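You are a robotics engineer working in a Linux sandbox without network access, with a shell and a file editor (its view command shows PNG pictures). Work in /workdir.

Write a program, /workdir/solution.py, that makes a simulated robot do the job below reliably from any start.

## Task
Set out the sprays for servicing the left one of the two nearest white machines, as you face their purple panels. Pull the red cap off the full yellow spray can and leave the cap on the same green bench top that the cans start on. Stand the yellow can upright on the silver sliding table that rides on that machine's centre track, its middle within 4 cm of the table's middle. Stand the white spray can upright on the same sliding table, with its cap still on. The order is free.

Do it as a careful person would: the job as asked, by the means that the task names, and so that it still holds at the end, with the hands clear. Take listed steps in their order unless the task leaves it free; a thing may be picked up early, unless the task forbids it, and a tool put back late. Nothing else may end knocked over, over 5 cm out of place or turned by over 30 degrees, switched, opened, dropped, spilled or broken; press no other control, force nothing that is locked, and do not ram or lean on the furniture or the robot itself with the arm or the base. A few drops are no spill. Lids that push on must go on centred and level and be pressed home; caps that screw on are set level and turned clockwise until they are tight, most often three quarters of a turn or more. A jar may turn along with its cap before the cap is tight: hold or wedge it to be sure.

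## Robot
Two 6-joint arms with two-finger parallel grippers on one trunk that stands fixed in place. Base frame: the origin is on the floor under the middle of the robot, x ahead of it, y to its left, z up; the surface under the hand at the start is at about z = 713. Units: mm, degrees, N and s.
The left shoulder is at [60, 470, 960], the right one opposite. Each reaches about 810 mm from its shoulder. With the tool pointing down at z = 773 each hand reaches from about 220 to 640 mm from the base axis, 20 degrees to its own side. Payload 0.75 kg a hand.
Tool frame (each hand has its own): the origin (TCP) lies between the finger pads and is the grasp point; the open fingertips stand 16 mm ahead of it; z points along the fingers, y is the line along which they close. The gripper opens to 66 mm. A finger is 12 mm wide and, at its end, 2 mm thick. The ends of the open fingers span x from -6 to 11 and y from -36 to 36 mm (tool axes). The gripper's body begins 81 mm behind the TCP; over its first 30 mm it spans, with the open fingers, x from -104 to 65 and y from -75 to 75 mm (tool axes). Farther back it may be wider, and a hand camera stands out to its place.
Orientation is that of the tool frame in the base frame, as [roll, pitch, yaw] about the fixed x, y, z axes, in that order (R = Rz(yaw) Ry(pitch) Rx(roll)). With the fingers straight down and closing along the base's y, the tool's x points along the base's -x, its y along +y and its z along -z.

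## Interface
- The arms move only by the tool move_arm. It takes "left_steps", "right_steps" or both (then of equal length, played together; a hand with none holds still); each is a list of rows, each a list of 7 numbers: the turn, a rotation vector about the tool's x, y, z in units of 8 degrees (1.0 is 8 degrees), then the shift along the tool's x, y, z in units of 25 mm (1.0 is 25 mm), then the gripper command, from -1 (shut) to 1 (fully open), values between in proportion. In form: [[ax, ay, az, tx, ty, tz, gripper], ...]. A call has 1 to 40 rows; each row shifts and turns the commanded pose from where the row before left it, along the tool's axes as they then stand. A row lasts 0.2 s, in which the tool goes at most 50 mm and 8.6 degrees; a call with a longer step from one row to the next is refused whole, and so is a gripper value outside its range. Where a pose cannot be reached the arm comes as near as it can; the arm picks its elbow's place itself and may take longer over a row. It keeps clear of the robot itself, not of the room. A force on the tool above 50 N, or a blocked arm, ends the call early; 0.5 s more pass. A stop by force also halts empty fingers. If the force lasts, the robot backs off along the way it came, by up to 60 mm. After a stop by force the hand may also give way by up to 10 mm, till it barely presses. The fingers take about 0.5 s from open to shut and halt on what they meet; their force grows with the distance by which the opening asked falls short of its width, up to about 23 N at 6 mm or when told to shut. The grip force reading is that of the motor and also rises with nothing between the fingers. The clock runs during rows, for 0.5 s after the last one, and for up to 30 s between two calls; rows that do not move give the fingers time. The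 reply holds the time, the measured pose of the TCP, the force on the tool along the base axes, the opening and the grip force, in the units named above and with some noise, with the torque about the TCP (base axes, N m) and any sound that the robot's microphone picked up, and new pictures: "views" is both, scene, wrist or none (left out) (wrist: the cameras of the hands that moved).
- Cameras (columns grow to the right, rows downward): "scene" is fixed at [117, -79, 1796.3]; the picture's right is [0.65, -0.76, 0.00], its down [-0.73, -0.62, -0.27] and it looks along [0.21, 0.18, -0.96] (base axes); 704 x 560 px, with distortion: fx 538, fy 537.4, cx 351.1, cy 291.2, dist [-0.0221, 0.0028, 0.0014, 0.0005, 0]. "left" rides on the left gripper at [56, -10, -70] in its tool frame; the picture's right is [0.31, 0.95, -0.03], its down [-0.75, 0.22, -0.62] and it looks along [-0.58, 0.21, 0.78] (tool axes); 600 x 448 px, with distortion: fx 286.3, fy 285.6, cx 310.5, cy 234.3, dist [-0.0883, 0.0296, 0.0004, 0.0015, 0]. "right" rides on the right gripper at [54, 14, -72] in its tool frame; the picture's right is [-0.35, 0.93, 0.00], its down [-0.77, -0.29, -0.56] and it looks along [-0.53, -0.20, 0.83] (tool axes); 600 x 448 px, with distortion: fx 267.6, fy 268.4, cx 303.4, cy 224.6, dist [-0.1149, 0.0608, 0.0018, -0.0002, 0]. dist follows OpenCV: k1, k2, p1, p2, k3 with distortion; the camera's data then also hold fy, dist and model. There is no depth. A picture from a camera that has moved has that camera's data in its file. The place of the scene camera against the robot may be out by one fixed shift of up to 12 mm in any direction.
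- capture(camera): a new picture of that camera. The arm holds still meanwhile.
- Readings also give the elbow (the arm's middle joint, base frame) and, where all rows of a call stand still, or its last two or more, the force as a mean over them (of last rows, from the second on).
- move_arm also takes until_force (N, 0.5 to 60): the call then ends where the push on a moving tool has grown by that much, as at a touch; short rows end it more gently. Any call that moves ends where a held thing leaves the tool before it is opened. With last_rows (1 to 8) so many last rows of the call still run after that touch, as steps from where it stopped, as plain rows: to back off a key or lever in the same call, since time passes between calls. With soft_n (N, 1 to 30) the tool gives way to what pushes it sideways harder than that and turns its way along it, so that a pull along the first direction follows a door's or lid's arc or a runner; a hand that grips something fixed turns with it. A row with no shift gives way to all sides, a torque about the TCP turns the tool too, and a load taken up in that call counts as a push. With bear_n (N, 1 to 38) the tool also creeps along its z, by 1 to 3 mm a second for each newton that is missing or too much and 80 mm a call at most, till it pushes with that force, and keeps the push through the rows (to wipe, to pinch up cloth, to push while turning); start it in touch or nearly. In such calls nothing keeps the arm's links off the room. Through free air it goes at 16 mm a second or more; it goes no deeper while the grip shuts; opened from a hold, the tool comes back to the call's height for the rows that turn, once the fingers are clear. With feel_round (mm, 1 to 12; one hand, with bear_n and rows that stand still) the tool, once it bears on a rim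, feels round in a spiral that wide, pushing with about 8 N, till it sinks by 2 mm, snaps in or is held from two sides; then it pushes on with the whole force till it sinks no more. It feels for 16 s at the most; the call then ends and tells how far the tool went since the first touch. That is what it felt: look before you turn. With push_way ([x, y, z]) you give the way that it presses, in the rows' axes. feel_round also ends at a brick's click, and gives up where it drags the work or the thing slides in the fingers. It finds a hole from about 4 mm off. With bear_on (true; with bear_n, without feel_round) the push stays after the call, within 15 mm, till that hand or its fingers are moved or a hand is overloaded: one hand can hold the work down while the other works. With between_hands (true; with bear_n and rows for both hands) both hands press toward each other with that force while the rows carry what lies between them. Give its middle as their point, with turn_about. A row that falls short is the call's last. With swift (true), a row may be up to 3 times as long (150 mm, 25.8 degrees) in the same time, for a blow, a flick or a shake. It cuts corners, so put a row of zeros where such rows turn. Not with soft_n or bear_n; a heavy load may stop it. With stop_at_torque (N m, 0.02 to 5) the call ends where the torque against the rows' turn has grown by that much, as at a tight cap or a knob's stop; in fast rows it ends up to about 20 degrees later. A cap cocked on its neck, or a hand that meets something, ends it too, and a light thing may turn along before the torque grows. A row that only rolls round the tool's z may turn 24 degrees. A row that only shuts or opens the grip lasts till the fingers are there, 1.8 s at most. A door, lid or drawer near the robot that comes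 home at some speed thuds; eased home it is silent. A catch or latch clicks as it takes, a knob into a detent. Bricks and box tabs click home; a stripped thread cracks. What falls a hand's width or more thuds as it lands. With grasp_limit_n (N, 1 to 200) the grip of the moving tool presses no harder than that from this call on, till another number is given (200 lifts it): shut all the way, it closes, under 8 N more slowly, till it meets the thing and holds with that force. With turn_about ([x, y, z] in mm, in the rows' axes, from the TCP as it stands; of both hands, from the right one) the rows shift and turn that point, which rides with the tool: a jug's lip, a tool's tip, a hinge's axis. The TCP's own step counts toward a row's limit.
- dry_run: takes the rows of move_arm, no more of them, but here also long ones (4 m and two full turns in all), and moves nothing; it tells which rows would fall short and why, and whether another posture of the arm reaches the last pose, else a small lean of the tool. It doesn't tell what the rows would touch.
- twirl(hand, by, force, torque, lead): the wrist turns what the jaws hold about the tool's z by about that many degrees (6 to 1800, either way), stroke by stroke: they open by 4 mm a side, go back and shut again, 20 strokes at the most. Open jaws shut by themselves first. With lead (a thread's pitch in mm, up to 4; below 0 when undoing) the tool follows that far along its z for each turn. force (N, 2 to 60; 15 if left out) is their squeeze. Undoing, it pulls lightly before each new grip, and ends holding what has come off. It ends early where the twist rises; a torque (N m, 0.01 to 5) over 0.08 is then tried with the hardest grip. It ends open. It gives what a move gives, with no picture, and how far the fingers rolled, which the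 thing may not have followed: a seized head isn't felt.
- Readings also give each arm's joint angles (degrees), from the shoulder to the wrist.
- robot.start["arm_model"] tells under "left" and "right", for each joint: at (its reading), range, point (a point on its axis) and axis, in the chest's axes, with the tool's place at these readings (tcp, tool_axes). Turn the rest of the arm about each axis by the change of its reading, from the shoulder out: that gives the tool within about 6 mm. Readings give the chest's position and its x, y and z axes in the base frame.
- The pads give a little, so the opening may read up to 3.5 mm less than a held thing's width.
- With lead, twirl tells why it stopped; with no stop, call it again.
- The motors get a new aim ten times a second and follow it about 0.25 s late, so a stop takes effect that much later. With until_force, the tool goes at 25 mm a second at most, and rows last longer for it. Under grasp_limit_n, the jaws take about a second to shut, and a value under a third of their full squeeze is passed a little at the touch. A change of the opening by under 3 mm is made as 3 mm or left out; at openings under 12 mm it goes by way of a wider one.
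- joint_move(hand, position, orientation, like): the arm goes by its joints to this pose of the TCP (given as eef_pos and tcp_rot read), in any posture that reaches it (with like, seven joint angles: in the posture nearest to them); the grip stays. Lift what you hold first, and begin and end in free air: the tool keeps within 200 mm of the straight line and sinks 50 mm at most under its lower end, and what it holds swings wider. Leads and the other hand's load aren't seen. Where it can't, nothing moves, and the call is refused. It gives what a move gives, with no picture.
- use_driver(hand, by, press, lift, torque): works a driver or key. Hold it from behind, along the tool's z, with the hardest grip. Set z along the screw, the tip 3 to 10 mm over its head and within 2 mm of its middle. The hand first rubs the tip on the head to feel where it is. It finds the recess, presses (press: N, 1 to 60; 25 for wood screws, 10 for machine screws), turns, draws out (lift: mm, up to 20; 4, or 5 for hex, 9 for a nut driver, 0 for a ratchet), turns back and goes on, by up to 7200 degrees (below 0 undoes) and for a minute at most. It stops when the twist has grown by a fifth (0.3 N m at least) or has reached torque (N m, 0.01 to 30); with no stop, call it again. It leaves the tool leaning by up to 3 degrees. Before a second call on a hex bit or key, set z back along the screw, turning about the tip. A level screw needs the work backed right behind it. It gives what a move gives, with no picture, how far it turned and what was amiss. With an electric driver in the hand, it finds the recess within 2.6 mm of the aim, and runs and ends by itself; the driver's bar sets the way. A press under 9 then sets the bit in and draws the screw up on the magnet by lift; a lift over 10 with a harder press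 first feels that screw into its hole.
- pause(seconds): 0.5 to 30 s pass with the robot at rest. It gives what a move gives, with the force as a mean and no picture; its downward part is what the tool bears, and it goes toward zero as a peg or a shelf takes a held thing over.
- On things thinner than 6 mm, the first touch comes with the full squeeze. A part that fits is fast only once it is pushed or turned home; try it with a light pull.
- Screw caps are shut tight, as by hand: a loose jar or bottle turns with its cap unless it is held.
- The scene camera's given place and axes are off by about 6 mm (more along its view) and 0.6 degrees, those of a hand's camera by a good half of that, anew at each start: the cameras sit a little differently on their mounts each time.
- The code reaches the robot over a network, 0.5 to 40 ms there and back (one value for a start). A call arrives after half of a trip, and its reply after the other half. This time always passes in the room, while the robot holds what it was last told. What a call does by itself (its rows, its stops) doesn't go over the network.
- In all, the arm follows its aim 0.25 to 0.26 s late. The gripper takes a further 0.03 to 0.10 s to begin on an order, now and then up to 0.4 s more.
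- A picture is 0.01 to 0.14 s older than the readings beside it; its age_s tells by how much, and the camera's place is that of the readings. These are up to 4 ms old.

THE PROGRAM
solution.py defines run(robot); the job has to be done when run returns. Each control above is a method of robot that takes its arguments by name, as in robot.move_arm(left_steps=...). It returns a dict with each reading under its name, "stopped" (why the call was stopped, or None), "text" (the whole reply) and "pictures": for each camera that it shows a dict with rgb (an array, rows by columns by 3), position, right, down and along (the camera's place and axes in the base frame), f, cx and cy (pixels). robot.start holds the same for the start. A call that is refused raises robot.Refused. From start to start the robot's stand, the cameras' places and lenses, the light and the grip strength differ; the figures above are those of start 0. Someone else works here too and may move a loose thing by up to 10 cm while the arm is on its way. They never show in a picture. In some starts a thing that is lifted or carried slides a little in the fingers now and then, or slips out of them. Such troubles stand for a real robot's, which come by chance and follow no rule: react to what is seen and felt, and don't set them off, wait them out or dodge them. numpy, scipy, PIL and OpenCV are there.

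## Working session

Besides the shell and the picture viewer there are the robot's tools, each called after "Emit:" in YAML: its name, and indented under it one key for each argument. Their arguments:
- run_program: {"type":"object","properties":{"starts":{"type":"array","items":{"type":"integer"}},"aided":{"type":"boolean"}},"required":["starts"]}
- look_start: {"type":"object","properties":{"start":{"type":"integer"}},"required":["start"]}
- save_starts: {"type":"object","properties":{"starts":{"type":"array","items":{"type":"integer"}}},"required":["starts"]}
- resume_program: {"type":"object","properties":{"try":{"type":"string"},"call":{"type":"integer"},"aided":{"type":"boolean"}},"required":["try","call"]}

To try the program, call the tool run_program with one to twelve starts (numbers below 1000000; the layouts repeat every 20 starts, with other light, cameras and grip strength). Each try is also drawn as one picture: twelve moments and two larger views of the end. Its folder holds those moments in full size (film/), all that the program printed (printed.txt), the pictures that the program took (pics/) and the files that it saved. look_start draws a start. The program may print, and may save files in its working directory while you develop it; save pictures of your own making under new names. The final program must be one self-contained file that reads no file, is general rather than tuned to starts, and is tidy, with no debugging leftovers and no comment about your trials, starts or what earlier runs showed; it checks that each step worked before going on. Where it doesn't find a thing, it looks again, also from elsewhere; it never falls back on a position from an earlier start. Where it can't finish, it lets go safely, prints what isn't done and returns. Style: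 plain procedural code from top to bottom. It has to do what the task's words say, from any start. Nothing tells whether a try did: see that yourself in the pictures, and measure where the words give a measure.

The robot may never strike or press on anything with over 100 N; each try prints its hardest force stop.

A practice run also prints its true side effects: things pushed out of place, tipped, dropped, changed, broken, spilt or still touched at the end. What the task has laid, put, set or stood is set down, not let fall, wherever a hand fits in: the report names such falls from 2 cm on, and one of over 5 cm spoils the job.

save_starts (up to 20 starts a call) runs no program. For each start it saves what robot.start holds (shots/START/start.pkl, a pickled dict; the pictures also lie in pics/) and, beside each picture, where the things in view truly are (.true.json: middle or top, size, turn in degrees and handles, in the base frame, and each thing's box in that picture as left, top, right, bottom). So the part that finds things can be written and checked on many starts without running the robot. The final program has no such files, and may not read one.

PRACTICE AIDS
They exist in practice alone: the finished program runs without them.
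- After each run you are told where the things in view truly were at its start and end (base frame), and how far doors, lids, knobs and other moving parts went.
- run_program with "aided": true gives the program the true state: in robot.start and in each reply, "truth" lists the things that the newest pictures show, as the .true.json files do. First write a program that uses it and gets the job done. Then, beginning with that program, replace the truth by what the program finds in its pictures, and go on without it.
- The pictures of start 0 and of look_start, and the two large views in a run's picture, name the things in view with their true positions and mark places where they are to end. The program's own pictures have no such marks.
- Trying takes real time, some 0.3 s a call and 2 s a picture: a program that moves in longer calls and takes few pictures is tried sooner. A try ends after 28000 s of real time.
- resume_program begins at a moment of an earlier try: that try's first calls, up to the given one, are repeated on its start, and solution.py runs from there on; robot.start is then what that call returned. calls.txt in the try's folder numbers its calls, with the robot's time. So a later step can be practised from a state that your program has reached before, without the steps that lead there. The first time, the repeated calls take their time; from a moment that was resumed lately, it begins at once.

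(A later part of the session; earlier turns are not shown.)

View /workdir/v/wright.png

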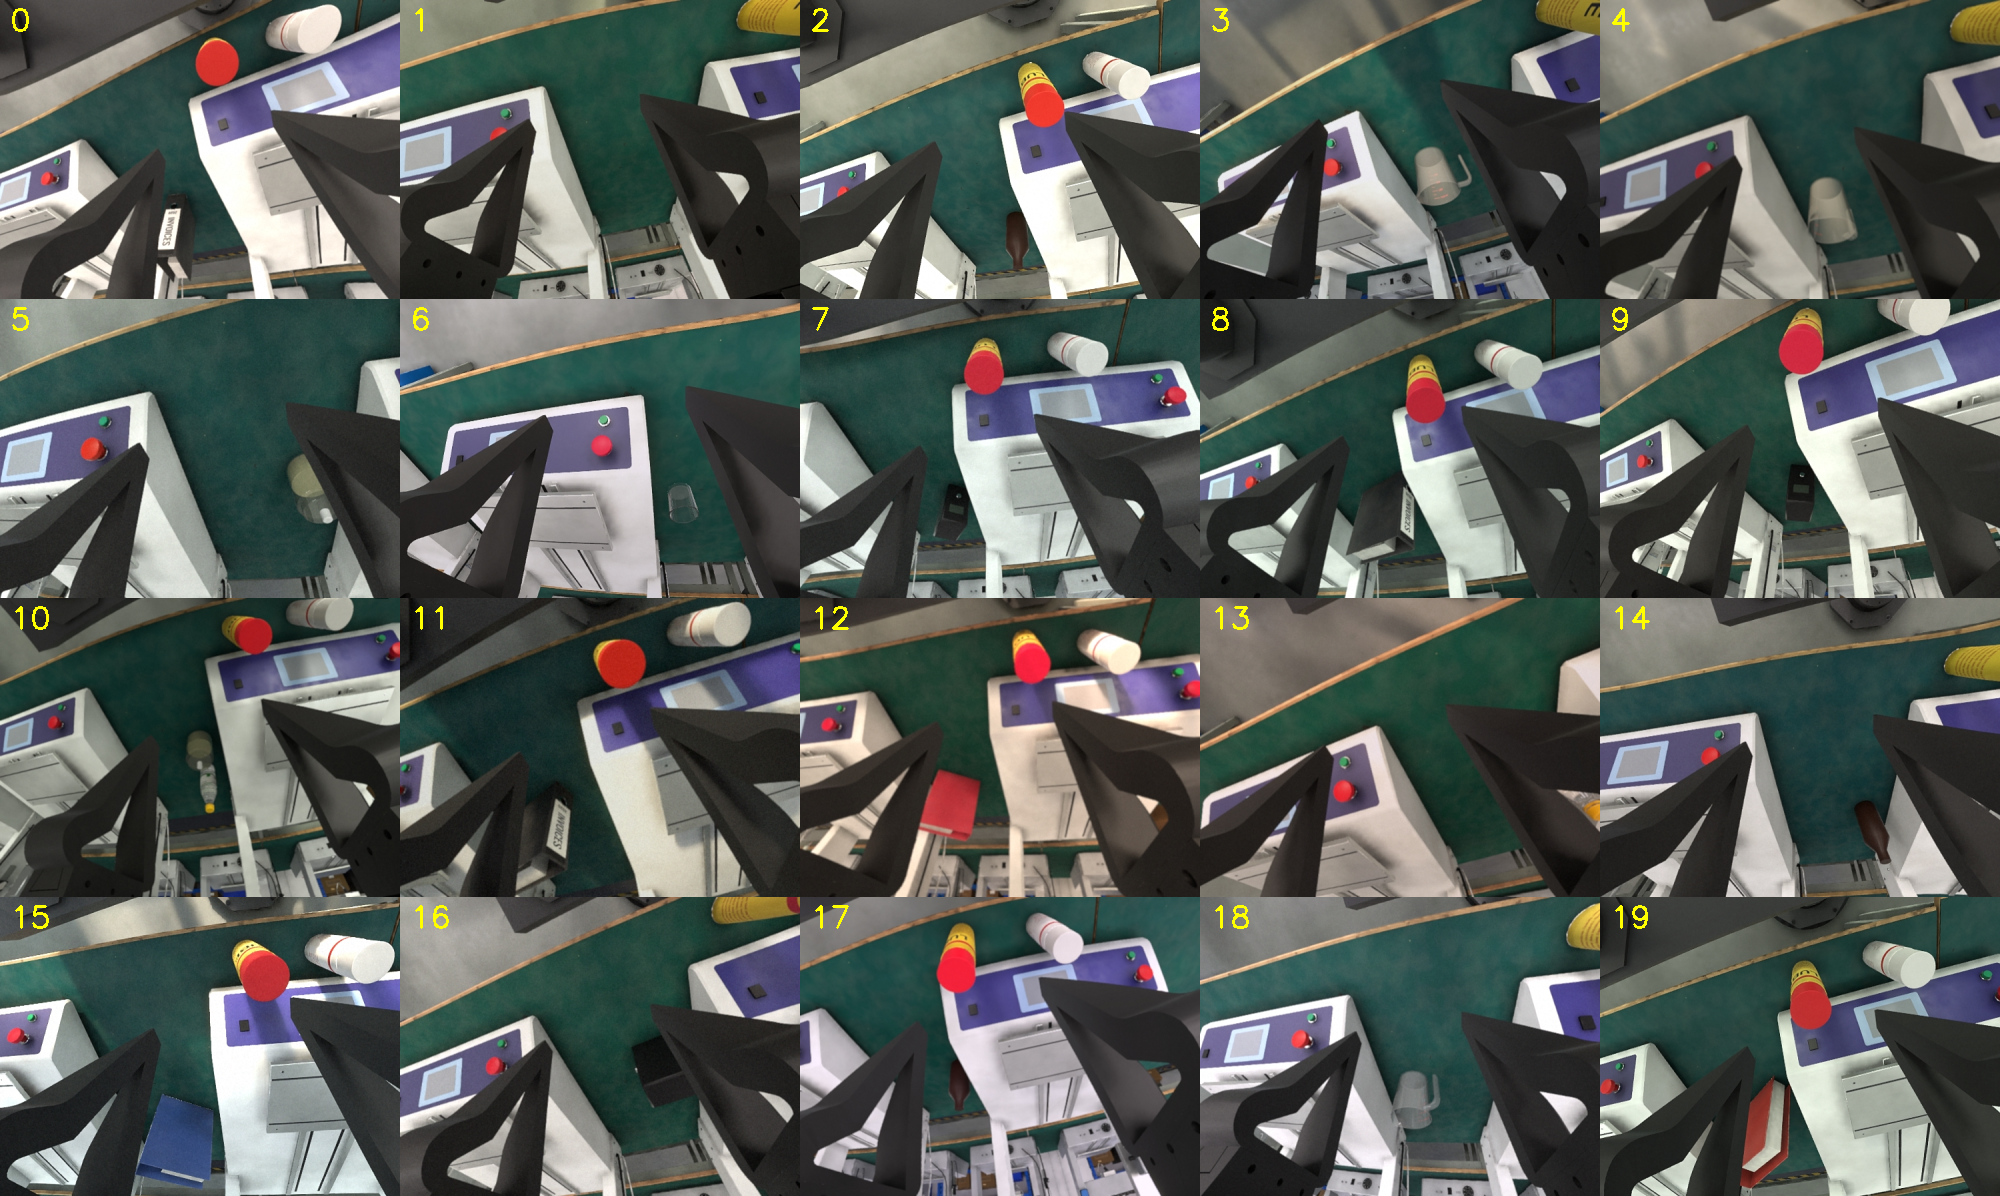

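Emit:
save_starts:
  starts: [20,21,22,23,24,25,26,27,28,29,30,31,32,33,34,35,36,37,38,39]

```text
shots/20: start.pkl, pics/000_scene.true.json, pics/000_right.true.json, pics/000_left.true.json
shots/21: start.pkl, pics/000_scene.true.json, pics/000_right.true.json, pics/000_left.true.json
shots/22: start.pkl, pics/000_scene.true.json, pics/000_right.true.json, pics/000_left.true.json
shots/23: start.pkl, pics/000_scene.true.json, pics/000_right.true.json, pics/000_left.true.json
shots/24: start.pkl, pics/000_scene.true.json, pics/000_right.true.json, pics/000_left.true.json
shots/25: start.pkl, pics/000_scene.true.json, pics/000_right.true.json, pics/000_left.true.json
shots/26: start.pkl, pics/000_scene.true.json, pics/000_right.true.json, pics/000_left.true.json
shots/27: start.pkl, pics/000_scene.true.json, pics/000_right.true.json, pics/000_left.true.json
shots/28: start.pkl, pics/000_scene.true.json, pics/000_right.true.json, pics/000_left.true.json
shots/29: start.pkl, pics/000_scene.true.json, pics/000_right.true.json, pics/000_left.true.json
shots/30: start.pkl, pics/000_scene.true.json, pics/000_right.true.json, pics/000_left.true.json
shots/31: start.pkl, pics/000_scene.true.json, pics/000_right.true.json, pics/000_left.true.json
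shots/32: start.pkl, pics/000_scene.true.json, pics/000_right.true.json, pics/000_left.true.json
shots/33: start.pkl, pics/000_scene.true.json, pics/000_right.true.json, pics/000_left.true.json
shots/34: start.pkl, pics/000_scene.true.json, pics/000_right.true.json, pics/000_left.true.json
shots/35: start.pkl, pics/000_scene.true.json, pics/000_right.true.json, pics/000_left.true.json
shots/36: start.pkl, pics/000_scene.true.json, pics/000_right.true.json, pics/000_left.true.json
shots/37: start.pkl, pics/000_scene.true.json, pics/000_right.true.json, pics/000_left.true.json
shots/38: start.pkl, pics/000_scene.true.json, pics/000_right.true.json, pics/000_left.true.json
shots/39: start.pkl, pics/000_scene.true.json, pics/000_right.true.json, pics/000_left.true.json
```

```bash
cd /workdir; python3 -c "
import json,pickle,numpy as np
for i in range(20):
  for j in (i,i+20):
    d=pickle.load(open(f'shots/{j}/start.pkl','rb'))
    T={}
    for c in ['scene','left','right']:
        for t in json.load(open(f'shots/{j}/pics/000_{c}.true.json'))['things']:
            T[t['name']]=t
    t=T['lubricant can']
    print(j,t['centre'],t['size'],T['first finished robot table']['centre'],d['pictures']['scene']['position'].round().tolist(),end=' | ')
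  print()
"
```

```text
0 [265.0, -82.0, 820.0] [58.0, 58.0, 213.0] [537.0, 107.0, 895.0] [117.0, -79.0, 1796.0] | 20 [265.0, -82.0, 820.0] [58.0, 58.0, 213.0] [537.0, 107.0, 895.0] [-143.0, -161.0, 2086.0] | 
1 [331.0, -59.0, 912.0] [60.0, 60.0, 235.0] [662.0, 116.0, 996.0] [3.0, -32.0, 1963.0] | 21 [331.0, -59.0, 912.0] [60.0, 60.0, 235.0] [662.0, 116.0, 996.0] [194.0, 12.0, 2023.0] | 
2 [322.0, -96.0, 830.0] [54.0, 54.0, 213.0] [596.0, 89.0, 905.0] [820.0, -1859.0, 1735.0] | 22 [322.0, -96.0, 830.0] [54.0, 54.0, 213.0] [596.0, 89.0, 905.0] [811.0, 609.0, 1210.0] | 
3 [394.0, -96.0, 897.0] [66.0, 66.0, 237.0] [677.0, 119.0, 977.0] [611.0, -348.0, 1947.0] | 23 [394.0, -96.0, 897.0] [66.0, 66.0, 237.0] [677.0, 119.0, 977.0] [268.0, 112.0, 2018.0] | 
4 [313.0, -121.0, 927.0] [60.0, 60.0, 254.0] [614.0, 94.0, 1003.0] [294.0, 91.0, 2042.0] | 24 [313.0, -121.0, 927.0] [60.0, 60.0, 254.0] [614.0, 94.0, 1003.0] [23.0, 31.0, 1991.0] | 
5 [323.0, -123.0, 922.0] [66.0, 66.0, 257.0] [637.0, 57.0, 998.0] [372.0, 110.0, 2044.0] | 25 [323.0, -123.0, 922.0] [66.0, 66.0, 257.0] [637.0, 57.0, 998.0] [403.0, 188.0, 2029.0] | 
6 [420.0, 37.0, 889.0] [65.0, 65.0, 235.0] [734.0, 199.0, 969.0] [770.0, -276.0, 1962.0] | 26 [420.0, 37.0, 889.0] [65.0, 65.0, 235.0] [734.0, 199.0, 969.0] [741.0, -336.0, 1960.0] | 
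7 [277.0, -114.0, 827.0] [55.0, 55.0, 210.0] [561.0, 53.0, 906.0] [956.0, -934.0, 1251.0] | 27 [277.0, -114.0, 827.0] [55.0, 55.0, 210.0] [561.0, 53.0, 906.0] [1396.0, 978.0, 1438.0] | 
8 [310.0, -126.0, 841.0] [54.0, 54.0, 237.0] [590.0, 48.0, 904.0] [725.0, -715.0, 1192.0] | 28 [310.0, -126.0, 841.0] [54.0, 54.0, 237.0] [590.0, 48.0, 904.0] [592.0, 693.0, 1200.0] | 
9 [290.0, -76.0, 790.0] [55.0, 55.0, 200.0] [548.0, 131.0, 868.0] [-592.0, 706.0, 1231.0] | 29 [290.0, -76.0, 790.0] [55.0, 55.0, 200.0] [548.0, 131.0, 868.0] [880.0, 964.0, 1226.0] | 
10 [309.0, -197.0, 795.0] [55.0, 55.0, 215.0] [585.0, -51.0, 864.0] [-899.0, -956.0, 1412.0] | 30 [309.0, -197.0, 795.0] [55.0, 55.0, 215.0] [585.0, -51.0, 864.0] [1736.0, 1945.0, 1856.0] | 
11 [297.0, -143.0, 811.0] [55.0, 55.0, 226.0] [581.0, 4.0, 875.0] [570.0, -787.0, 1127.0] | 31 [297.0, -143.0, 811.0] [55.0, 55.0, 226.0] [581.0, 4.0, 875.0] [894.0, 895.0, 1244.0] | 
12 [288.0, -89.0, 818.0] [55.0, 55.0, 219.0] [571.0, 67.0, 888.0] [1561.0, 1452.0, 1707.0] | 32 [288.0, -89.0, 818.0] [55.0, 55.0, 219.0] [571.0, 67.0, 888.0] [932.0, 927.0, 1295.0] | 
13 [339.0, -26.0, 941.0] [60.0, 60.0, 244.0] [653.0, 187.0, 1026.0] [373.0, -247.0, 2038.0] | 33 [339.0, -26.0, 941.0] [60.0, 60.0, 244.0] [653.0, 187.0, 1026.0] [371.0, -244.0, 2038.0] | 
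14 [354.0, -87.0, 894.0] [58.0, 58.0, 227.0] [666.0, 86.0, 978.0] [-385.0, 1997.0, 1420.0] | 34 [354.0, -87.0, 894.0] [58.0, 58.0, 227.0] [666.0, 86.0, 978.0] [647.0, -243.0, 1952.0] | 
15 [328.0, -143.0, 827.0] [59.0, 59.0, 225.0] [614.0, 12.0, 896.0] [212.0, 2.0, 1812.0] | 35 [328.0, -143.0, 827.0] [59.0, 59.0, 225.0] [614.0, 12.0, 896.0] [499.0, 64.0, 1802.0] | 
16 [295.0, -169.0, 906.0] [62.0, 62.0, 237.0] [614.0, 31.0, 990.0] [26.0, 28.0, 1974.0] | 36 [295.0, -169.0, 906.0] [62.0, 62.0, 237.0] [614.0, 31.0, 990.0] [245.0, -196.0, 2002.0] | 
17 [311.0, -133.0, 815.0] [53.0, 53.0, 217.0] [595.0, 50.0, 887.0] [925.0, 925.0, 1214.0] | 37 [311.0, -133.0, 815.0] [53.0, 53.0, 217.0] [595.0, 50.0, 887.0] [1287.0, 1053.0, 1550.0] | 
18 [298.0, -133.0, 936.0] [69.0, 69.0, 253.0] [612.0, 59.0, 1015.0] [306.0, -70.0, 2057.0] | 38 [298.0, -133.0, 936.0] [69.0, 69.0, 253.0] [612.0, 59.0, 1015.0] [114.0, 73.0, 2031.0] | 
19 [305.0, -124.0, 835.0] [56.0, 56.0, 236.0] [590.0, 55.0, 901.0] [782.0, 1407.0, 1392.0] | 39 [305.0, -124.0, 835.0] [56.0, 56.0, 236.0] [590.0, 55.0, 901.0] [764.0, 1019.0, 1244.0] | 
```

Emit:
look_start:
  start: 18

```text
t: 0.0
left_eef_pos: [300.0, 470.6, 1157.5]
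left_tcp_rot: [-180.0, -0.4, 180.0]
left_wrist_force: [1.0, -0.4, -0.6]
left_moment: [-0.05, -0.04, 0.0]
left_finger_gap: 66.0
left_grip_force: 0.0
left_joint angles: [-0.1, -19.3, 0.0, 90.9, -0.1, 108.8, -0.1]
left_elbow: [16.9, 470.1, 1263.1]
right_eef_pos: [300.6, -470.0, 1157.7]
right_tcp_rot: [179.9, -0.4, 179.7]
right_wrist_force: [0.2, 0.6, 1.0]
right_moment: [-0.02, -0.02, -0.02]
right_finger_gap: 66.0
right_grip_force: 0.1
right_joint angles: [-0.1, -19.2, 0.0, 90.9, 0.1, 108.8, 0.1]
right_elbow: [17.0, -469.9, 1263.0]
chest position: [-0.0, -0.1, 960.0]
chest axes: [[1.0, 0.0, 0.0], [0.0, 1.0, 0.0], [0.0, 0.0, 1.0]]
pictures: runs/003_start18/pics/000_scene.png, runs/003_start18/pics/000_right.png, runs/003_start18/pics/000_left.png
```

```bash
cd /workdir; python3 -c "
import cv2,numpy as np
a=cv2.imread('shots/8/pics/000_scene.png')[0:250,120:480]
b=cv2.imread('shots/11/pics/000_scene.png')[0:250,160:520]
c=cv2.imread('shots/28/pics/000_scene.png');d=cv2.imread('shots/18/pics/000_scene.png')
top=cv2.resize(np.hstack([a,b]),(1408,489),interpolation=cv2.INTER_CUBIC)
top=(255*(top/255.)**0.55).astype(np.uint8)
cv2.imwrite('v/a.png',np.vstack([top,np.hstack([c,d])]))
"
```

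```text
(no output)
```

View /workdir/v/a.png

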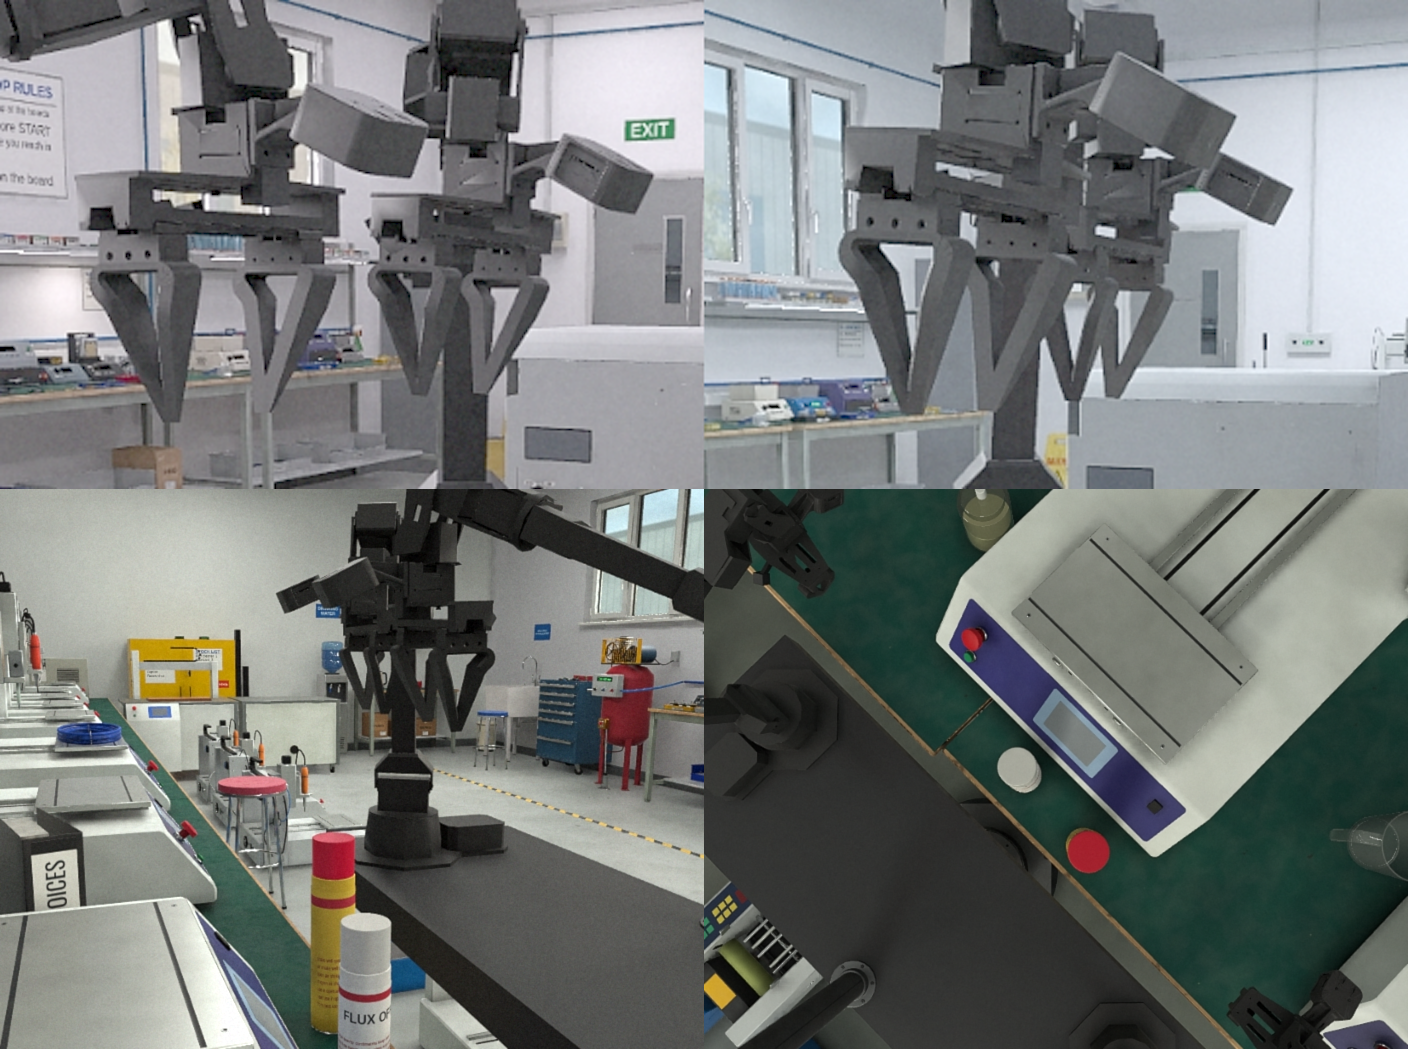

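```bash
mkdir -p /workdir/dev; cd /workdir/dev; cat > lib0.py <<'EOF'
import numpy as np, cv2, pickle
from scipy.spatial.transform import Rotation as Ro, Slerp
np.set_printoptions(precision=1, suppress=True, linewidth=200)
S = {}
LOG = []
SH = {'left': np.array([60., 470, 960]), 'right': np.array([60., -470, 960])}
def pose(r, h):
    return np.array(r[h + '_eef_pos'], float), Ro.from_euler('xyz', r[h + '_tcp_rot'], degrees=True).as_matrix()
def init(robot):
    S['robot'] = robot; S['r'] = robot.start
    S['cmd'] = {h: pose(robot.start, h) for h in SH}; S['g'] = {h: 1.0 for h in SH}
def radial(h, p, pitch, roll=0.):
    az = np.arctan2(p[1] - SH[h][1], p[0] - SH[h][0])
    return Ro.from_euler('ZYZ', [az, np.radians(90 + pitch), np.radians(roll)]).as_matrix()
def rows_to(h, p, R, g, step=25., turn=6.):
    p0, R0 = S['cmd'][h]
    rv = Ro.from_matrix(R0.T @ R).as_rotvec()
    n = int(max(1, np.ceil(np.linalg.norm(p - p0) / step), np.ceil(np.degrees(np.linalg.norm(rv)) / turn)))
    rows = []
    for i in range(n):
        Ri = R0 @ Ro.from_rotvec(rv * i / n).as_matrix()
        rows.append([*(np.degrees(rv) / n / 8), *(Ri.T @ (p - p0) / n / 25), g])
    return rows
def show(tag, h):
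    r = S['r']; p, R = pose(r, h); pc, Rc = S['cmd'][h]
    print(tag, h[0], 't', r['t'], 'p', p, 'err', p - pc, np.degrees(Ro.from_matrix(Rc.T @ R).as_rotvec()), 'F', r[h + '_wrist_force'], 'gap', r[h + '_finger_gap'], r[h + '_grip_force'], 'q', np.round(r[h + '_joint angles']).astype(int).tolist(), r['stopped'] or '')
def go(h, p, R=None, g=None, views='none', step=25., turn=6., hold=0, tag='', **kw):
    p = np.array(p, float)
    R = S['cmd'][h][1] if R is None else R
    if g is not None: S['g'][h] = g
    rows = rows_to(h, p, R, S['g'][h], step, turn) + [[0] * 6 + [S['g'][h]]] * hold
    rows = [[float(v) for v in r] for r in rows]
    for k in range(0, len(rows), 40):
        a = {h + '_steps': rows[k:k + 40]}
        if k + 40 >= len(rows) and views != 'none': a['views'] = views
        S['r'] = S['robot'].move_arm(**a, **kw)
        if S['r']['stopped']: break
    S['cmd'][h] = (p, R)
    LOG.append((tag, h, S['cmd'][h], S['r']))
    show(tag, h)
    return S['r']
def save():
    pickle.dump(LOG, open('log.pkl', 'wb'))
def truth(r, name):
    T = r['truth']
    T = T['things'] if isinstance(T, dict) else T
    return [t for t in T if name in t['name']]
EOF
cat > e1.py <<'EOF'
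def run(robot):
    init(robot)
    print(type(robot.start['truth']))
    Y = np.array(truth(robot.start, 'lubricant')[0]['centre']); W = np.array(truth(robot.start, 'flux')[0]['centre'])
    zb = truth(robot.start, 'flux')[0]['foot_top_z'][0]
    p = [300, -400, 1200]; go('right', p, radial('right', p, 80), views='wrist', hold=2)
    h = 'left'
    for p, pitch, roll in [([300, 150, 1200], 80, 0), ([300, 150, 1200], 70, -90), ([280, 150, 1200], 30, -170), ([400, 200, 1150], 20, -170), ([500, 130, 1100], 20, -170),
                           ([220, 170, 1050], 30, -170), ([220, 170, 950], 30, -170)]:
        go(h, p, radial(h, p, pitch, roll), views='both', hold=2)
    for g in (0.5, 0, -0.5, -1, 1):
        go(h, p, g=g, views='wrist', hold=4)
    print(S['r']['text'])
    print(robot.dry_run(left_steps=[[0, 0, 0, 0, 0, 30, 1]]))
    save()
EOF
cat lib0.py e1.py > ../solution.py
```

```text
(no output)
```

Emit:
run_program:
  starts: [0]
  aided: true

```text
start 0: the program ran to its end; ended at 33 s after 14 calls; force stops 0; side effects: none; picture: runs/004_start0/film.png
truly, at the start (base frame, mm): lubricant can middle [265.0, -82.0, 820.0], turned -70.0 degrees; first finished robot table middle [537.0, 107.0, 895.0], slid to 0.0 (shut 0.0, open 275.0); flux cleaner can middle [274.0, 67.0, 797.0], turned -159.0 degrees; can cap middle [265.0, -82.0, 913.0], turned -70.0 degrees; can cap middle [274.0, 67.0, 867.0], turned -159.0 degrees; first finished robot emergency stop middle [361.0, 291.0, 847.0], slid to 0.0 (shut 0.0, open 8.0); first finished robot start button middle [339.0, 290.0, 791.0], slid to -0.0 (shut 0.0, open 4.0)
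truly, at the end (base frame, mm): lubricant can middle [265.0, -82.0, 820.0], turned -70.0 degrees; first finished robot table middle [537.0, 107.0, 895.0], slid to 0.0 (shut 0.0, open 275.0); flux cleaner can middle [274.0, 67.0, 797.0], turned -159.0 degrees; can cap middle [274.0, 67.0, 867.0], turned -159.0 degrees; first finished robot emergency stop middle [361.0, 291.0, 847.0], slid to 0.0 (shut 0.0, open 8.0); first finished robot start button middle [339.0, 290.0, 791.0], slid to -0.0 (shut 0.0, open 4.0); can cap middle [265.0, -82.0, 913.0], turned -70.0 degrees; second finished robot emergency stop middle [398.0, -620.0, 847.0], slid to 0.0 (shut 0.0, open 8.0)
truly, parts that move: first finished robot table slides from 0 (shut) to 275 (open) mm: 0 at the start, 0 to 0 on the way, 0 at the end; first finished robot emergency stop slides from 0 (shut) to 8 (open) mm: 0 at the start, 0 to 0 on the way, 0 at the end; first finished robot start button slides from 0 (shut) to 4 (open) mm: -0 at the start, -0 to -0 on the way, -0 at the end; second finished robot emergency stop slides from 0 (shut) to 8 (open) mm: 0 at the start, 0 to 0 on the way, 0 at the end; first finished robot tool slide slides from 0 (shut) to 66 (open) mm: 0 at the start, 0 to 0 on the way, 0 at the end
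_tcp_rot: [-162.1, -59.2, -82.3]
left_wrist_force: [-0.2, -1.4, 8.5]
left_mean force: [-0.29, -0.37, 7.42]
left_moment: [0.36, 0.22, 0.07]
left_finger_gap: 66.1
left_grip_force: 0.0
left_joint angles: [61.3, -20.5, 0.0, 155.0, -1.6, -15.4, 170.9]
left_elbow: [36.0, 513.0, 1262.1]
right_eef_pos: [301.2, -402.9, 1196.3]
right_tcp_rot: [179.3, 9.7, -164.2]
right_wrist_force: [6.4, 3.4, 2.2]
right_mean force: [6.44, 3.27, 2.03]
right_moment: [0.05, -0.41, -0.1]
right_finger_gap: 66.1
right_grip_force: 0.0
right_joint angles: [14.9, -21.1, 0.0, 85.1, 0.8, 106.5, -0.7]
right_elbow: [9.1, -484.0, 1261.0]
left joints allow a turn about the tool's z of: [350.0, 0.0]
chest position: [-0.1, -0.0, 960.0]
chest axes: [[1.0, 0.0, 0.0], [0.0, 1.0, 0.0], [0.0, 0.0, 1.0]]
{'stopped': None, 'text': 'left hand would fall short: row 1 (row 1: joint 2 at its end (1 is at the shoulder); short by 311.0 mm and 0.0 degrees; no clear posture reaches the last pose from here)', 'left hand would fall short': 'row 1 (row 1: joint 2 at its end (1 is at the shoulder); short by 311.0 mm and 0.0 degrees; no clear posture reaches the last pose from here)', 'truth': [{'name': 'lubricant can', 'centre': [265.0, -82.0, 820.0], 'size': [58.0, 58.0, 213.0], 'yaw': -70.0, 'tilt': 0, 'foot_top_z': [713.0, 926.0]}, {'name': 'first finished robot table', 'centre': [537.0, 107.0, 895.0], 'moves': 'slides', 'axis': [1.0, 0.06, 0.0], 'now': 0.0, 'shut_open': [0.0, 275.0]}, {'name': 'flux cleaner can', 'centre': [274.0, 67.0, 797.0], 'size': [58.0, 58.0, 167.0], 'yaw': -159.0, 'tilt': 0, 'foot_top_z': [713.0, 880.0]}, {'name': 'can cap', 'centre': [274.0, 67.0, 867.0], 'size': [57.0, 56.0, 41.0], 'yaw': -159.0, 'tilt': 0, 'foot_top_z': [847.0, 888.0]}, {'name': 'first finished robot emergency stop', 'centre': [361.0,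 291.0, 847.0], 'handles': [[357.0, 291.0, 849.0]], 'moves': 'slides', 'axis': [0.78, 0.05, -0.62], 'now': 0.0, 'shut_open': [0.0, 8.0]}, {'name': 'first finished robot start button', 'centre': [339.0, 290.0, 791.0], 'handles': [[336.0, 289.0, 794.0]], 'moves': 'slides', 'axis': [0.78, 0.05, -0.62], 'now': -0.0, 'shut_open': [0.0, 4.0]}, {'name': 'can cap', 'centre': [265.0, -82.0, 913.0], 'size': [57.0, 56.0, 41.0], 'yaw': -70.0, 'tilt': 0, 'foot_top_z': [893.0, 934.0]}, {'name': 'second finished robot emergency stop', 'centre': [398.0, -620.0, 847.0], 'handles': [[394.0, -620.0, 849.0]], 'moves': 'slides', 'axis': [0.78, 0.05, -0.62], 'now': 0.0, 'shut_open': [0.0, 8.0]}], 'pictures': {}}
```

```bash
cd /workdir; ls runs/004_start0 runs/004_start0/pics | head -20; head -16 runs/004_start0/printed.txt; cat > dev/mont.py <<'EOF'
import sys,cv2,numpy as np,glob,os
def mont(files,out,cols=3,w=600,gamma=1):
    ims=[]
    for f in files:
        i=cv2.imread(f) if isinstance(f,str) else f
        h=int(w*448/600)
        s=min(w/i.shape[1],h/i.shape[0]); j=cv2.resize(i,None,fx=s,fy=s,interpolation=cv2.INTER_AREA if s<1 else cv2.INTER_CUBIC)
        c=np.zeros((h,w,3),np.uint8); j=j[:h,:w]; c[:j.shape[0],:j.shape[1]]=(255*(j/255.)**gamma)
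        if isinstance(f,str): cv2.putText(c,os.path.basename(f)[:-4],(5,15),0,.5,(0,255,255),1)
        ims.append(c)
    while len(ims)%cols: ims.append(np.zeros_like(ims[0]))
    cv2.imwrite(out,np.vstack([np.hstack(ims[k:k+cols]) for k in range(0,len(ims),cols)]))
if __name__=='__main__':
    mont(sys.argv[3:],'/workdir/v/a.png',int(sys.argv[1]),int(sys.argv[2]),0.8)
EOF
python3 dev/mont.py 4 450 runs/004_start0/pics/*left.png
```

```text
runs/004_start0:
calls.txt
film
film.png
log.pkl
pics
printed.txt
solution.py

runs/004_start0/pics:
000_left.json
000_left.png
000_right.json
000_right.png
000_scene.json
000_scene.png
001_right.json
001_right.png
002_left.json
002_left.png
<class 'list'>
 r t 3.8 p [ 301.2 -402.9 1196.3] err [ 1.2 -2.9 -3.7] [-0.5  0.3  0.5] F [6.6, 2.7, 3.0] gap 66.1 0.0 q [15, -21, 0, 85, 1, 106, -1] 
 l t 6.7 p [ 299.6  152.1 1202.8] err [-0.4  2.1  2.8] [-0.3 -0.4 -0.5] F [-9.3, 13.2, -16.3] gap 66.1 0.1 q [53, 8, 0, 51, 0, 110, 0] 
 l t 10.8 p [ 302.7  147.1 1194. ] err [ 2.7 -2.9 -6. ] [-0.9  0.   0.1] F [9.1, -9.9, 10.4] gap 66.1 0.0 q [53, 1, 0, 64, 0, 95, 90] 
 l t 14.8 p [ 281.4  148.4 1198.2] err [ 1.4 -1.6 -1.8] [-0.2 -0.5  0. ] F [6.1, -8.4, 8.5] gap 66.1 0.2 q [55, -26, 0, 108, 0, 39, 170] 
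 l t 16.9 p [ 399.3  199.8 1155.6] err [-0.7 -0.2  5.6] [-0.2  0.6  0.1] F [-0.5, -0.7, 6.7] gap 66.1 0.1 q [38, -21, 0, 118, 2, 12, 168] 
 l t 19.1 p [ 495.4  130.  1101.1] err [-4.6  0.   1.1] [-0.7 -0.2 -0.1] F [-11.1, 7.3, -2.3] gap 66.1 0.0 q [38, 4, 0, 103, 9, 4, 162] 
 l t 22.6 p [ 223.4  171.5 1048.5] err [ 3.4  1.5 -1.5] [ 0.4 -0.1  1.5] F [6.5, -8.7, -0.7] gap 66.1 0.0 q [61, -34, 0, 142, 1, 12, 167] 
 l t 24.3 p [222.2 172.  954.6] err [2.2 2.  4.6] [0.3 0.6 0.1] F [1.7, 0.3, 8.9] gap 66.1 0.1 q [61, -21, 0, 155, -2, -15, 171] 
 l t 26.0 p [221.7 172.1 954.4] err [1.7 2.1 4.4] [0.4 0.6 0.4] F [2.8, -0.1, 6.6] gap 50.0 0.1 q [61, -21, 0, 155, -1, -15, 170] 
 l t 27.8 p [220.9 171.8 954.4] err [0.9 1.8 4.4] [-0.   0.7  0. ] F [-2.0, 0.4, 2.2] gap 32.9 0.1 q [61, -21, 0, 155, -3, -15, 172] 
 l t 29.5 p [221.1 171.7 954.6] err [1.1 1.7 4.6] [-0.1  0.8  0.3] F [-1.1, -2.1, 8.9] gap 16.1 0.1 q [61, -20, 0, 155, -4, -15, 173] 
 l t 31.2 p [221.7 172.8 953.7] err [1.7 2.8 3.7] [0.4 0.5 0. ] F [-1.7, 2.6, 2.4] gap 0.0 17.9 q [61, -21, 0, 155, -1, -15, 170] 
 l t 33.2 p [221.7 171.9 954.2] err [1.7 1.9 4.2] [0.3 0.8 0.3] F [-0.2, -1.4, 8.5] gap 66.1 0.0 q [61, -20, 0, 155, -2, -15, 171] 
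t: 33.2
left_eef_pos: [221.7, 171.9, 954.2]
```

View /workdir/v/a.png

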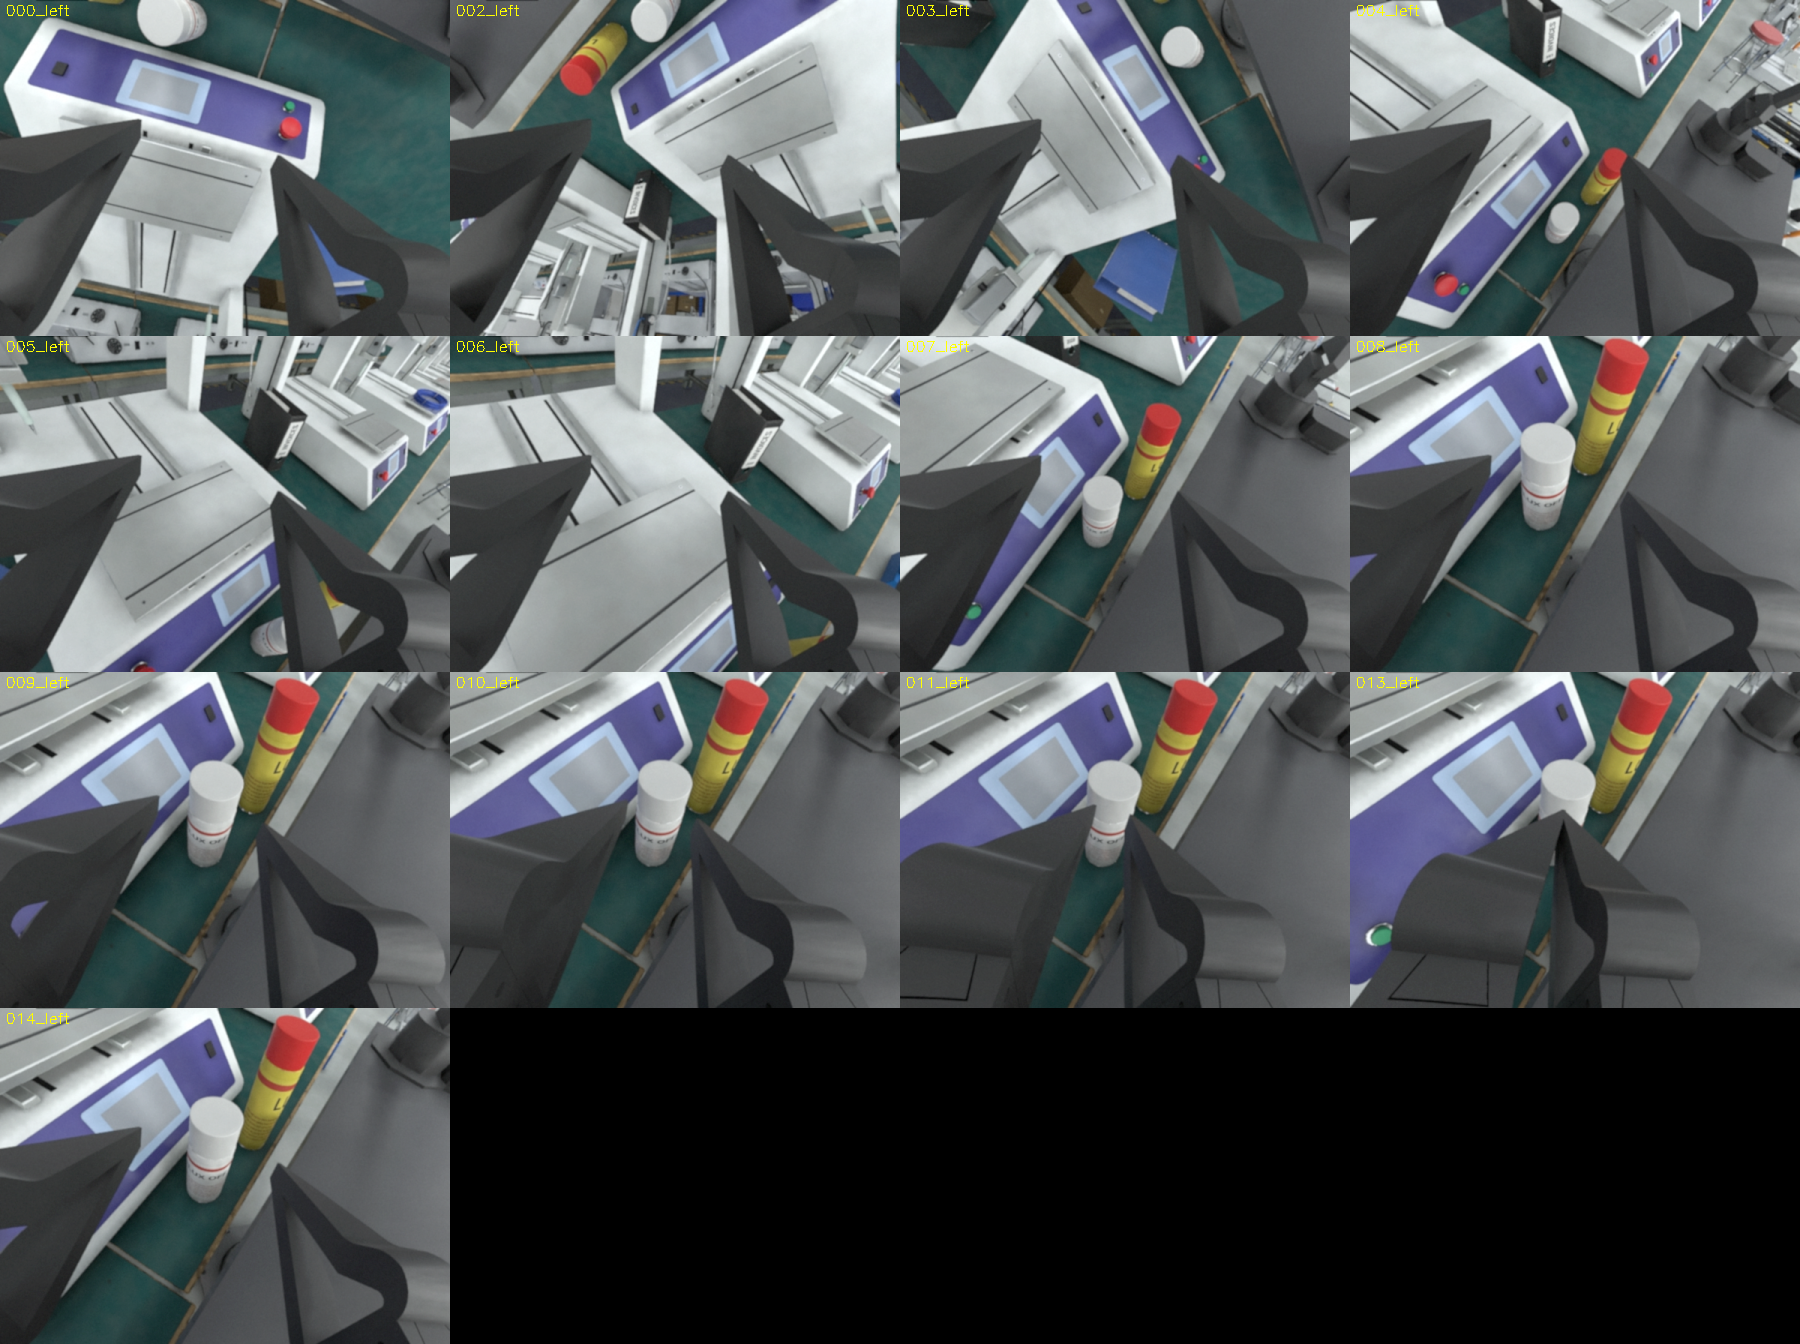

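```bash
cd /workdir/dev; cat > tl.py <<'EOF'
import json,pickle,numpy as np,cv2
from scipy.spatial.transform import Rotation as Ro
np.set_printoptions(precision=1,suppress=True,linewidth=200)
def shot(i): return pickle.load(open(f'/workdir/shots/{i}/start.pkl','rb'))
def true(i):
    T={}
    for j in (i%20,i%20+20):
      for c in ['scene','left','right']:
        for t in json.load(open(f'/workdir/shots/{j}/pics/000_{c}.true.json'))['things']:
            T[t['name']]=t
    t=T['first finished robot table'];Y=T['lubricant can'];W=T['flux cleaner can']
    e=T.get('first finished robot emergency stop')
    s=t['shut_open'][1]/290
    yaw=np.arctan2(t['axis'][1],t['axis'][0])
    return dict(o=np.array([*t['centre'][:2],Y['foot_top_z'][0]]),s=s,yaw=yaw,Y=Y,W=W,cap=T['can cap'],e=e,T=T)
def proj(p,X):
    d=np.asarray(X)-p['position']; z=d@p['along']; x=d@p['right']/z; y=d@p['down']/z
    k1,k2,p1,p2,k3=p['dist']; r=x*x+y*y; k=1+k1*r+k2*r*r+k3*r**3
    return np.stack([p['f']*(x*k+2*p1*x*y+p2*(r+2*x*x))+p['cx'],p['fy']*(y*k+p1*(r+2*y*y)+2*p2*x*y)+p['cy']],-1)
EOF
cat > t1.py <<'EOF'
from tl import *
for i in range(20):
    t=true(i);R=Ro.from_euler('z',t['yaw']).as_matrix()
    f=lambda c:R.T@(np.array(c)-t['o'])/t['s']
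    b=t['T'].get('first finished robot start button')
    print(i,'%.3f %.1f'%(t['s'],np.degrees(t['yaw'])),'dz %.0f'%(t['o'][2]-750*t['s']),f(t['Y']['centre']),f(t['W']['centre']),np.array(t['Y']['size'][1:])/t['s'],'%.3f %.3f'%(t['W']['size'][2]/t['Y']['size'][2],t['cap']['size'][2]/t['Y']['size'][2]),f(t['e']['centre']) if t['e'] else '',f(b['centre']) if b else '')
ims=[]
for i in (1,4,13):
    t=true(i);R=Ro.from_euler('z',t['yaw']).as_matrix();p=shot(i)['pictures']['scene']
    v,u=np.mgrid[0:300,0:600]
    X=np.stack([150-v,300-u,0*u+203.5],-1)
    uv=proj(p,X@R.T*t['s']+t['o']).astype(np.float32)
    a=cv2.remap(p['rgb'],uv[...,0],uv[...,1],cv2.INTER_CUBIC)
    X=np.array([-195,0,80])+(150-v)[...,None]*np.array([.62,0,.785])+(300-u)[...,None]*np.array([0,1,0])
    uv=proj(p,X@R.T*t['s']+t['o']).astype(np.float32)
    b=cv2.remap(p['rgb'],uv[...,0],uv[...,1],cv2.INTER_CUBIC)
    ims.append(np.vstack([a,b]))
cv2.imwrite('../v/a.png',np.hstack(ims)[...,::-1])
EOF
python3 t1.py
```

```text
0 0.948 3.4 dz 2 [-298.3 -181.8  112.8] [-279.4  -25.5   88.6] [ 61.2 224.6] 0.784 0.192 [-173.6  204.8  141.3] [-196.9  205.1   82.3]
1 1.052 -4.6 dz 6 [-300.4 -191.   111.2] [-294.8  -23.6   87.5] [ 57.  223.4] 0.783 0.196 [-173.7  204.5  140.7] [-196.6  204.6   81.8]
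2 0.952 2.9 dz 9 [-297.2 -179.8  112.4] [-276.9  -25.1   88.3] [ 56.7 223.8] 0.784 0.192 [-173.8  206.5  140.8] [-196.9  206.6   83. ]
3 1.038 3.4 dz 1 [-284.6 -190.4  113.7] [-282.1  -20.7   89.6] [ 63.6 228.3] 0.785 0.194 [-174.   204.4  140.7] [-196.2  204.8   81.9]
4 1.059 1.1 dz 7 [-288.3 -197.4  119. ] [-283.6   -8.5   93.5] [ 56.7 239.9] 0.783 0.193 [-173.5  205.7  139.8] [-196.2  205.2   82.2]
5 1.069 -2.9 dz -9 [-285.  -182.8  120.7] [-272.4  -21.1   94.5] [ 61.7 240.4] 0.782 0.195 [-174.2  204.8  141.3] [-197.6  204.6   82.3]
6 1.034 -5.1 dz -5 [-288.3 -183.2  114.1] [-278.9  -17.3   89.9] [ 62.8 227.2] 0.783 0.196  
7 0.966 -4.0 dz -2 [-281.3 -193.1  108.8] [-275.   -16.1   84.9] [ 57.  217.5] 0.781 0.195 [-174.2  204.8  140.9] [-197.1  205.3   81.8]
8 0.952 0.6 dz 8 [-296.  -179.9  125. ] [-277.6  -21.4   97.7] [ 56.7 249. ] 0.781 0.194 [-174.5  204.5  140.8] [-196.5  204.8   83. ]
9 0.928 5.8 dz -6 [-299.2 -194.1  107.8] [-276.7  -14.3   84.1] [ 59.3 215.6] 0.780 0.195 [-173.3  205.   141.2] [-197.1  205.2   81.9]
10 0.924 -6.3 dz -6 [-279.4 -190.   116.9] [-286.8   -5.7   92. ] [ 59.5 232.6] 0.786 0.195 [-173.   205.1  140.7] [-196.   205.8   82.2]
11 0.924 -5.8 dz 5 [-289.8 -189.1  122.3] [-291.   -15.3   96.3] [ 59.5 244.6] 0.783 0.195 [-174.1  205.4  141.8] [-196.9  205.2   82.2]
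12 0.938 -1.7 dz 6 [-296.6 -175.3  116.2] [-277.2   -3.    91.7] [ 58.6 233.5] 0.781 0.196 [-173.6  204.9  140.7] [-196.   205.3   82.1]
13 1.079 2.9 dz 11 [-300.4 -182.6  112.1] [-281.4  -24.    88. ] [ 55.6 226.1] 0.783 0.193 [-173.4  206.3  140.8] [-196.5  206.5   81.5]
14 1.038 -3.4 dz 2 [-290.1 -184.4  109.8] [-272.9  -20.2   85.7] [ 55.9 218.7] 0.784 0.194 [-172.6  205.8  140.7] [-195.7  205.4   81.9]
15 0.945 -6.3 dz 6 [-282.7 -196.5  118.5] [-279.1  -27.8   93.1] [ 62.4 238.1] 0.782 0.196 [-175.   204.2  140.8] [-198.3  203.7   82.6]
16 1.055 -0.6 dz -3 [-300.4 -192.6  111.8] [-282.2  -19.9   88.1] [ 58.8 224.6] 0.781 0.194 [-173.6  205.8  141.2] [-196.3  205.6   82.5]
17 0.941 -1.7 dz -0 [-295.7 -203.4  115.8] [-281.1  -18.    91.4] [ 56.3 230.5] 0.783 0.194 [-173.   205.2  141.3] [-196.4  204.5   82.9]
18 1.079 -0.6 dz -0 [-289.1 -180.8  117.7] [-275.1  -10.2   91.7] [ 63.9 234.4] 0.787 0.194 [-173.5  204.9  140.8] [-196.6  204.7   82.5]
19 0.962 -1.7 dz -5 [-290.5 -194.9  122.7] [-287.4  -20.1   96.7] [ 58.2 245.3] 0.784 0.195 [-174.6  204.8  141.4] [-197.5  205.2   82.1]
```

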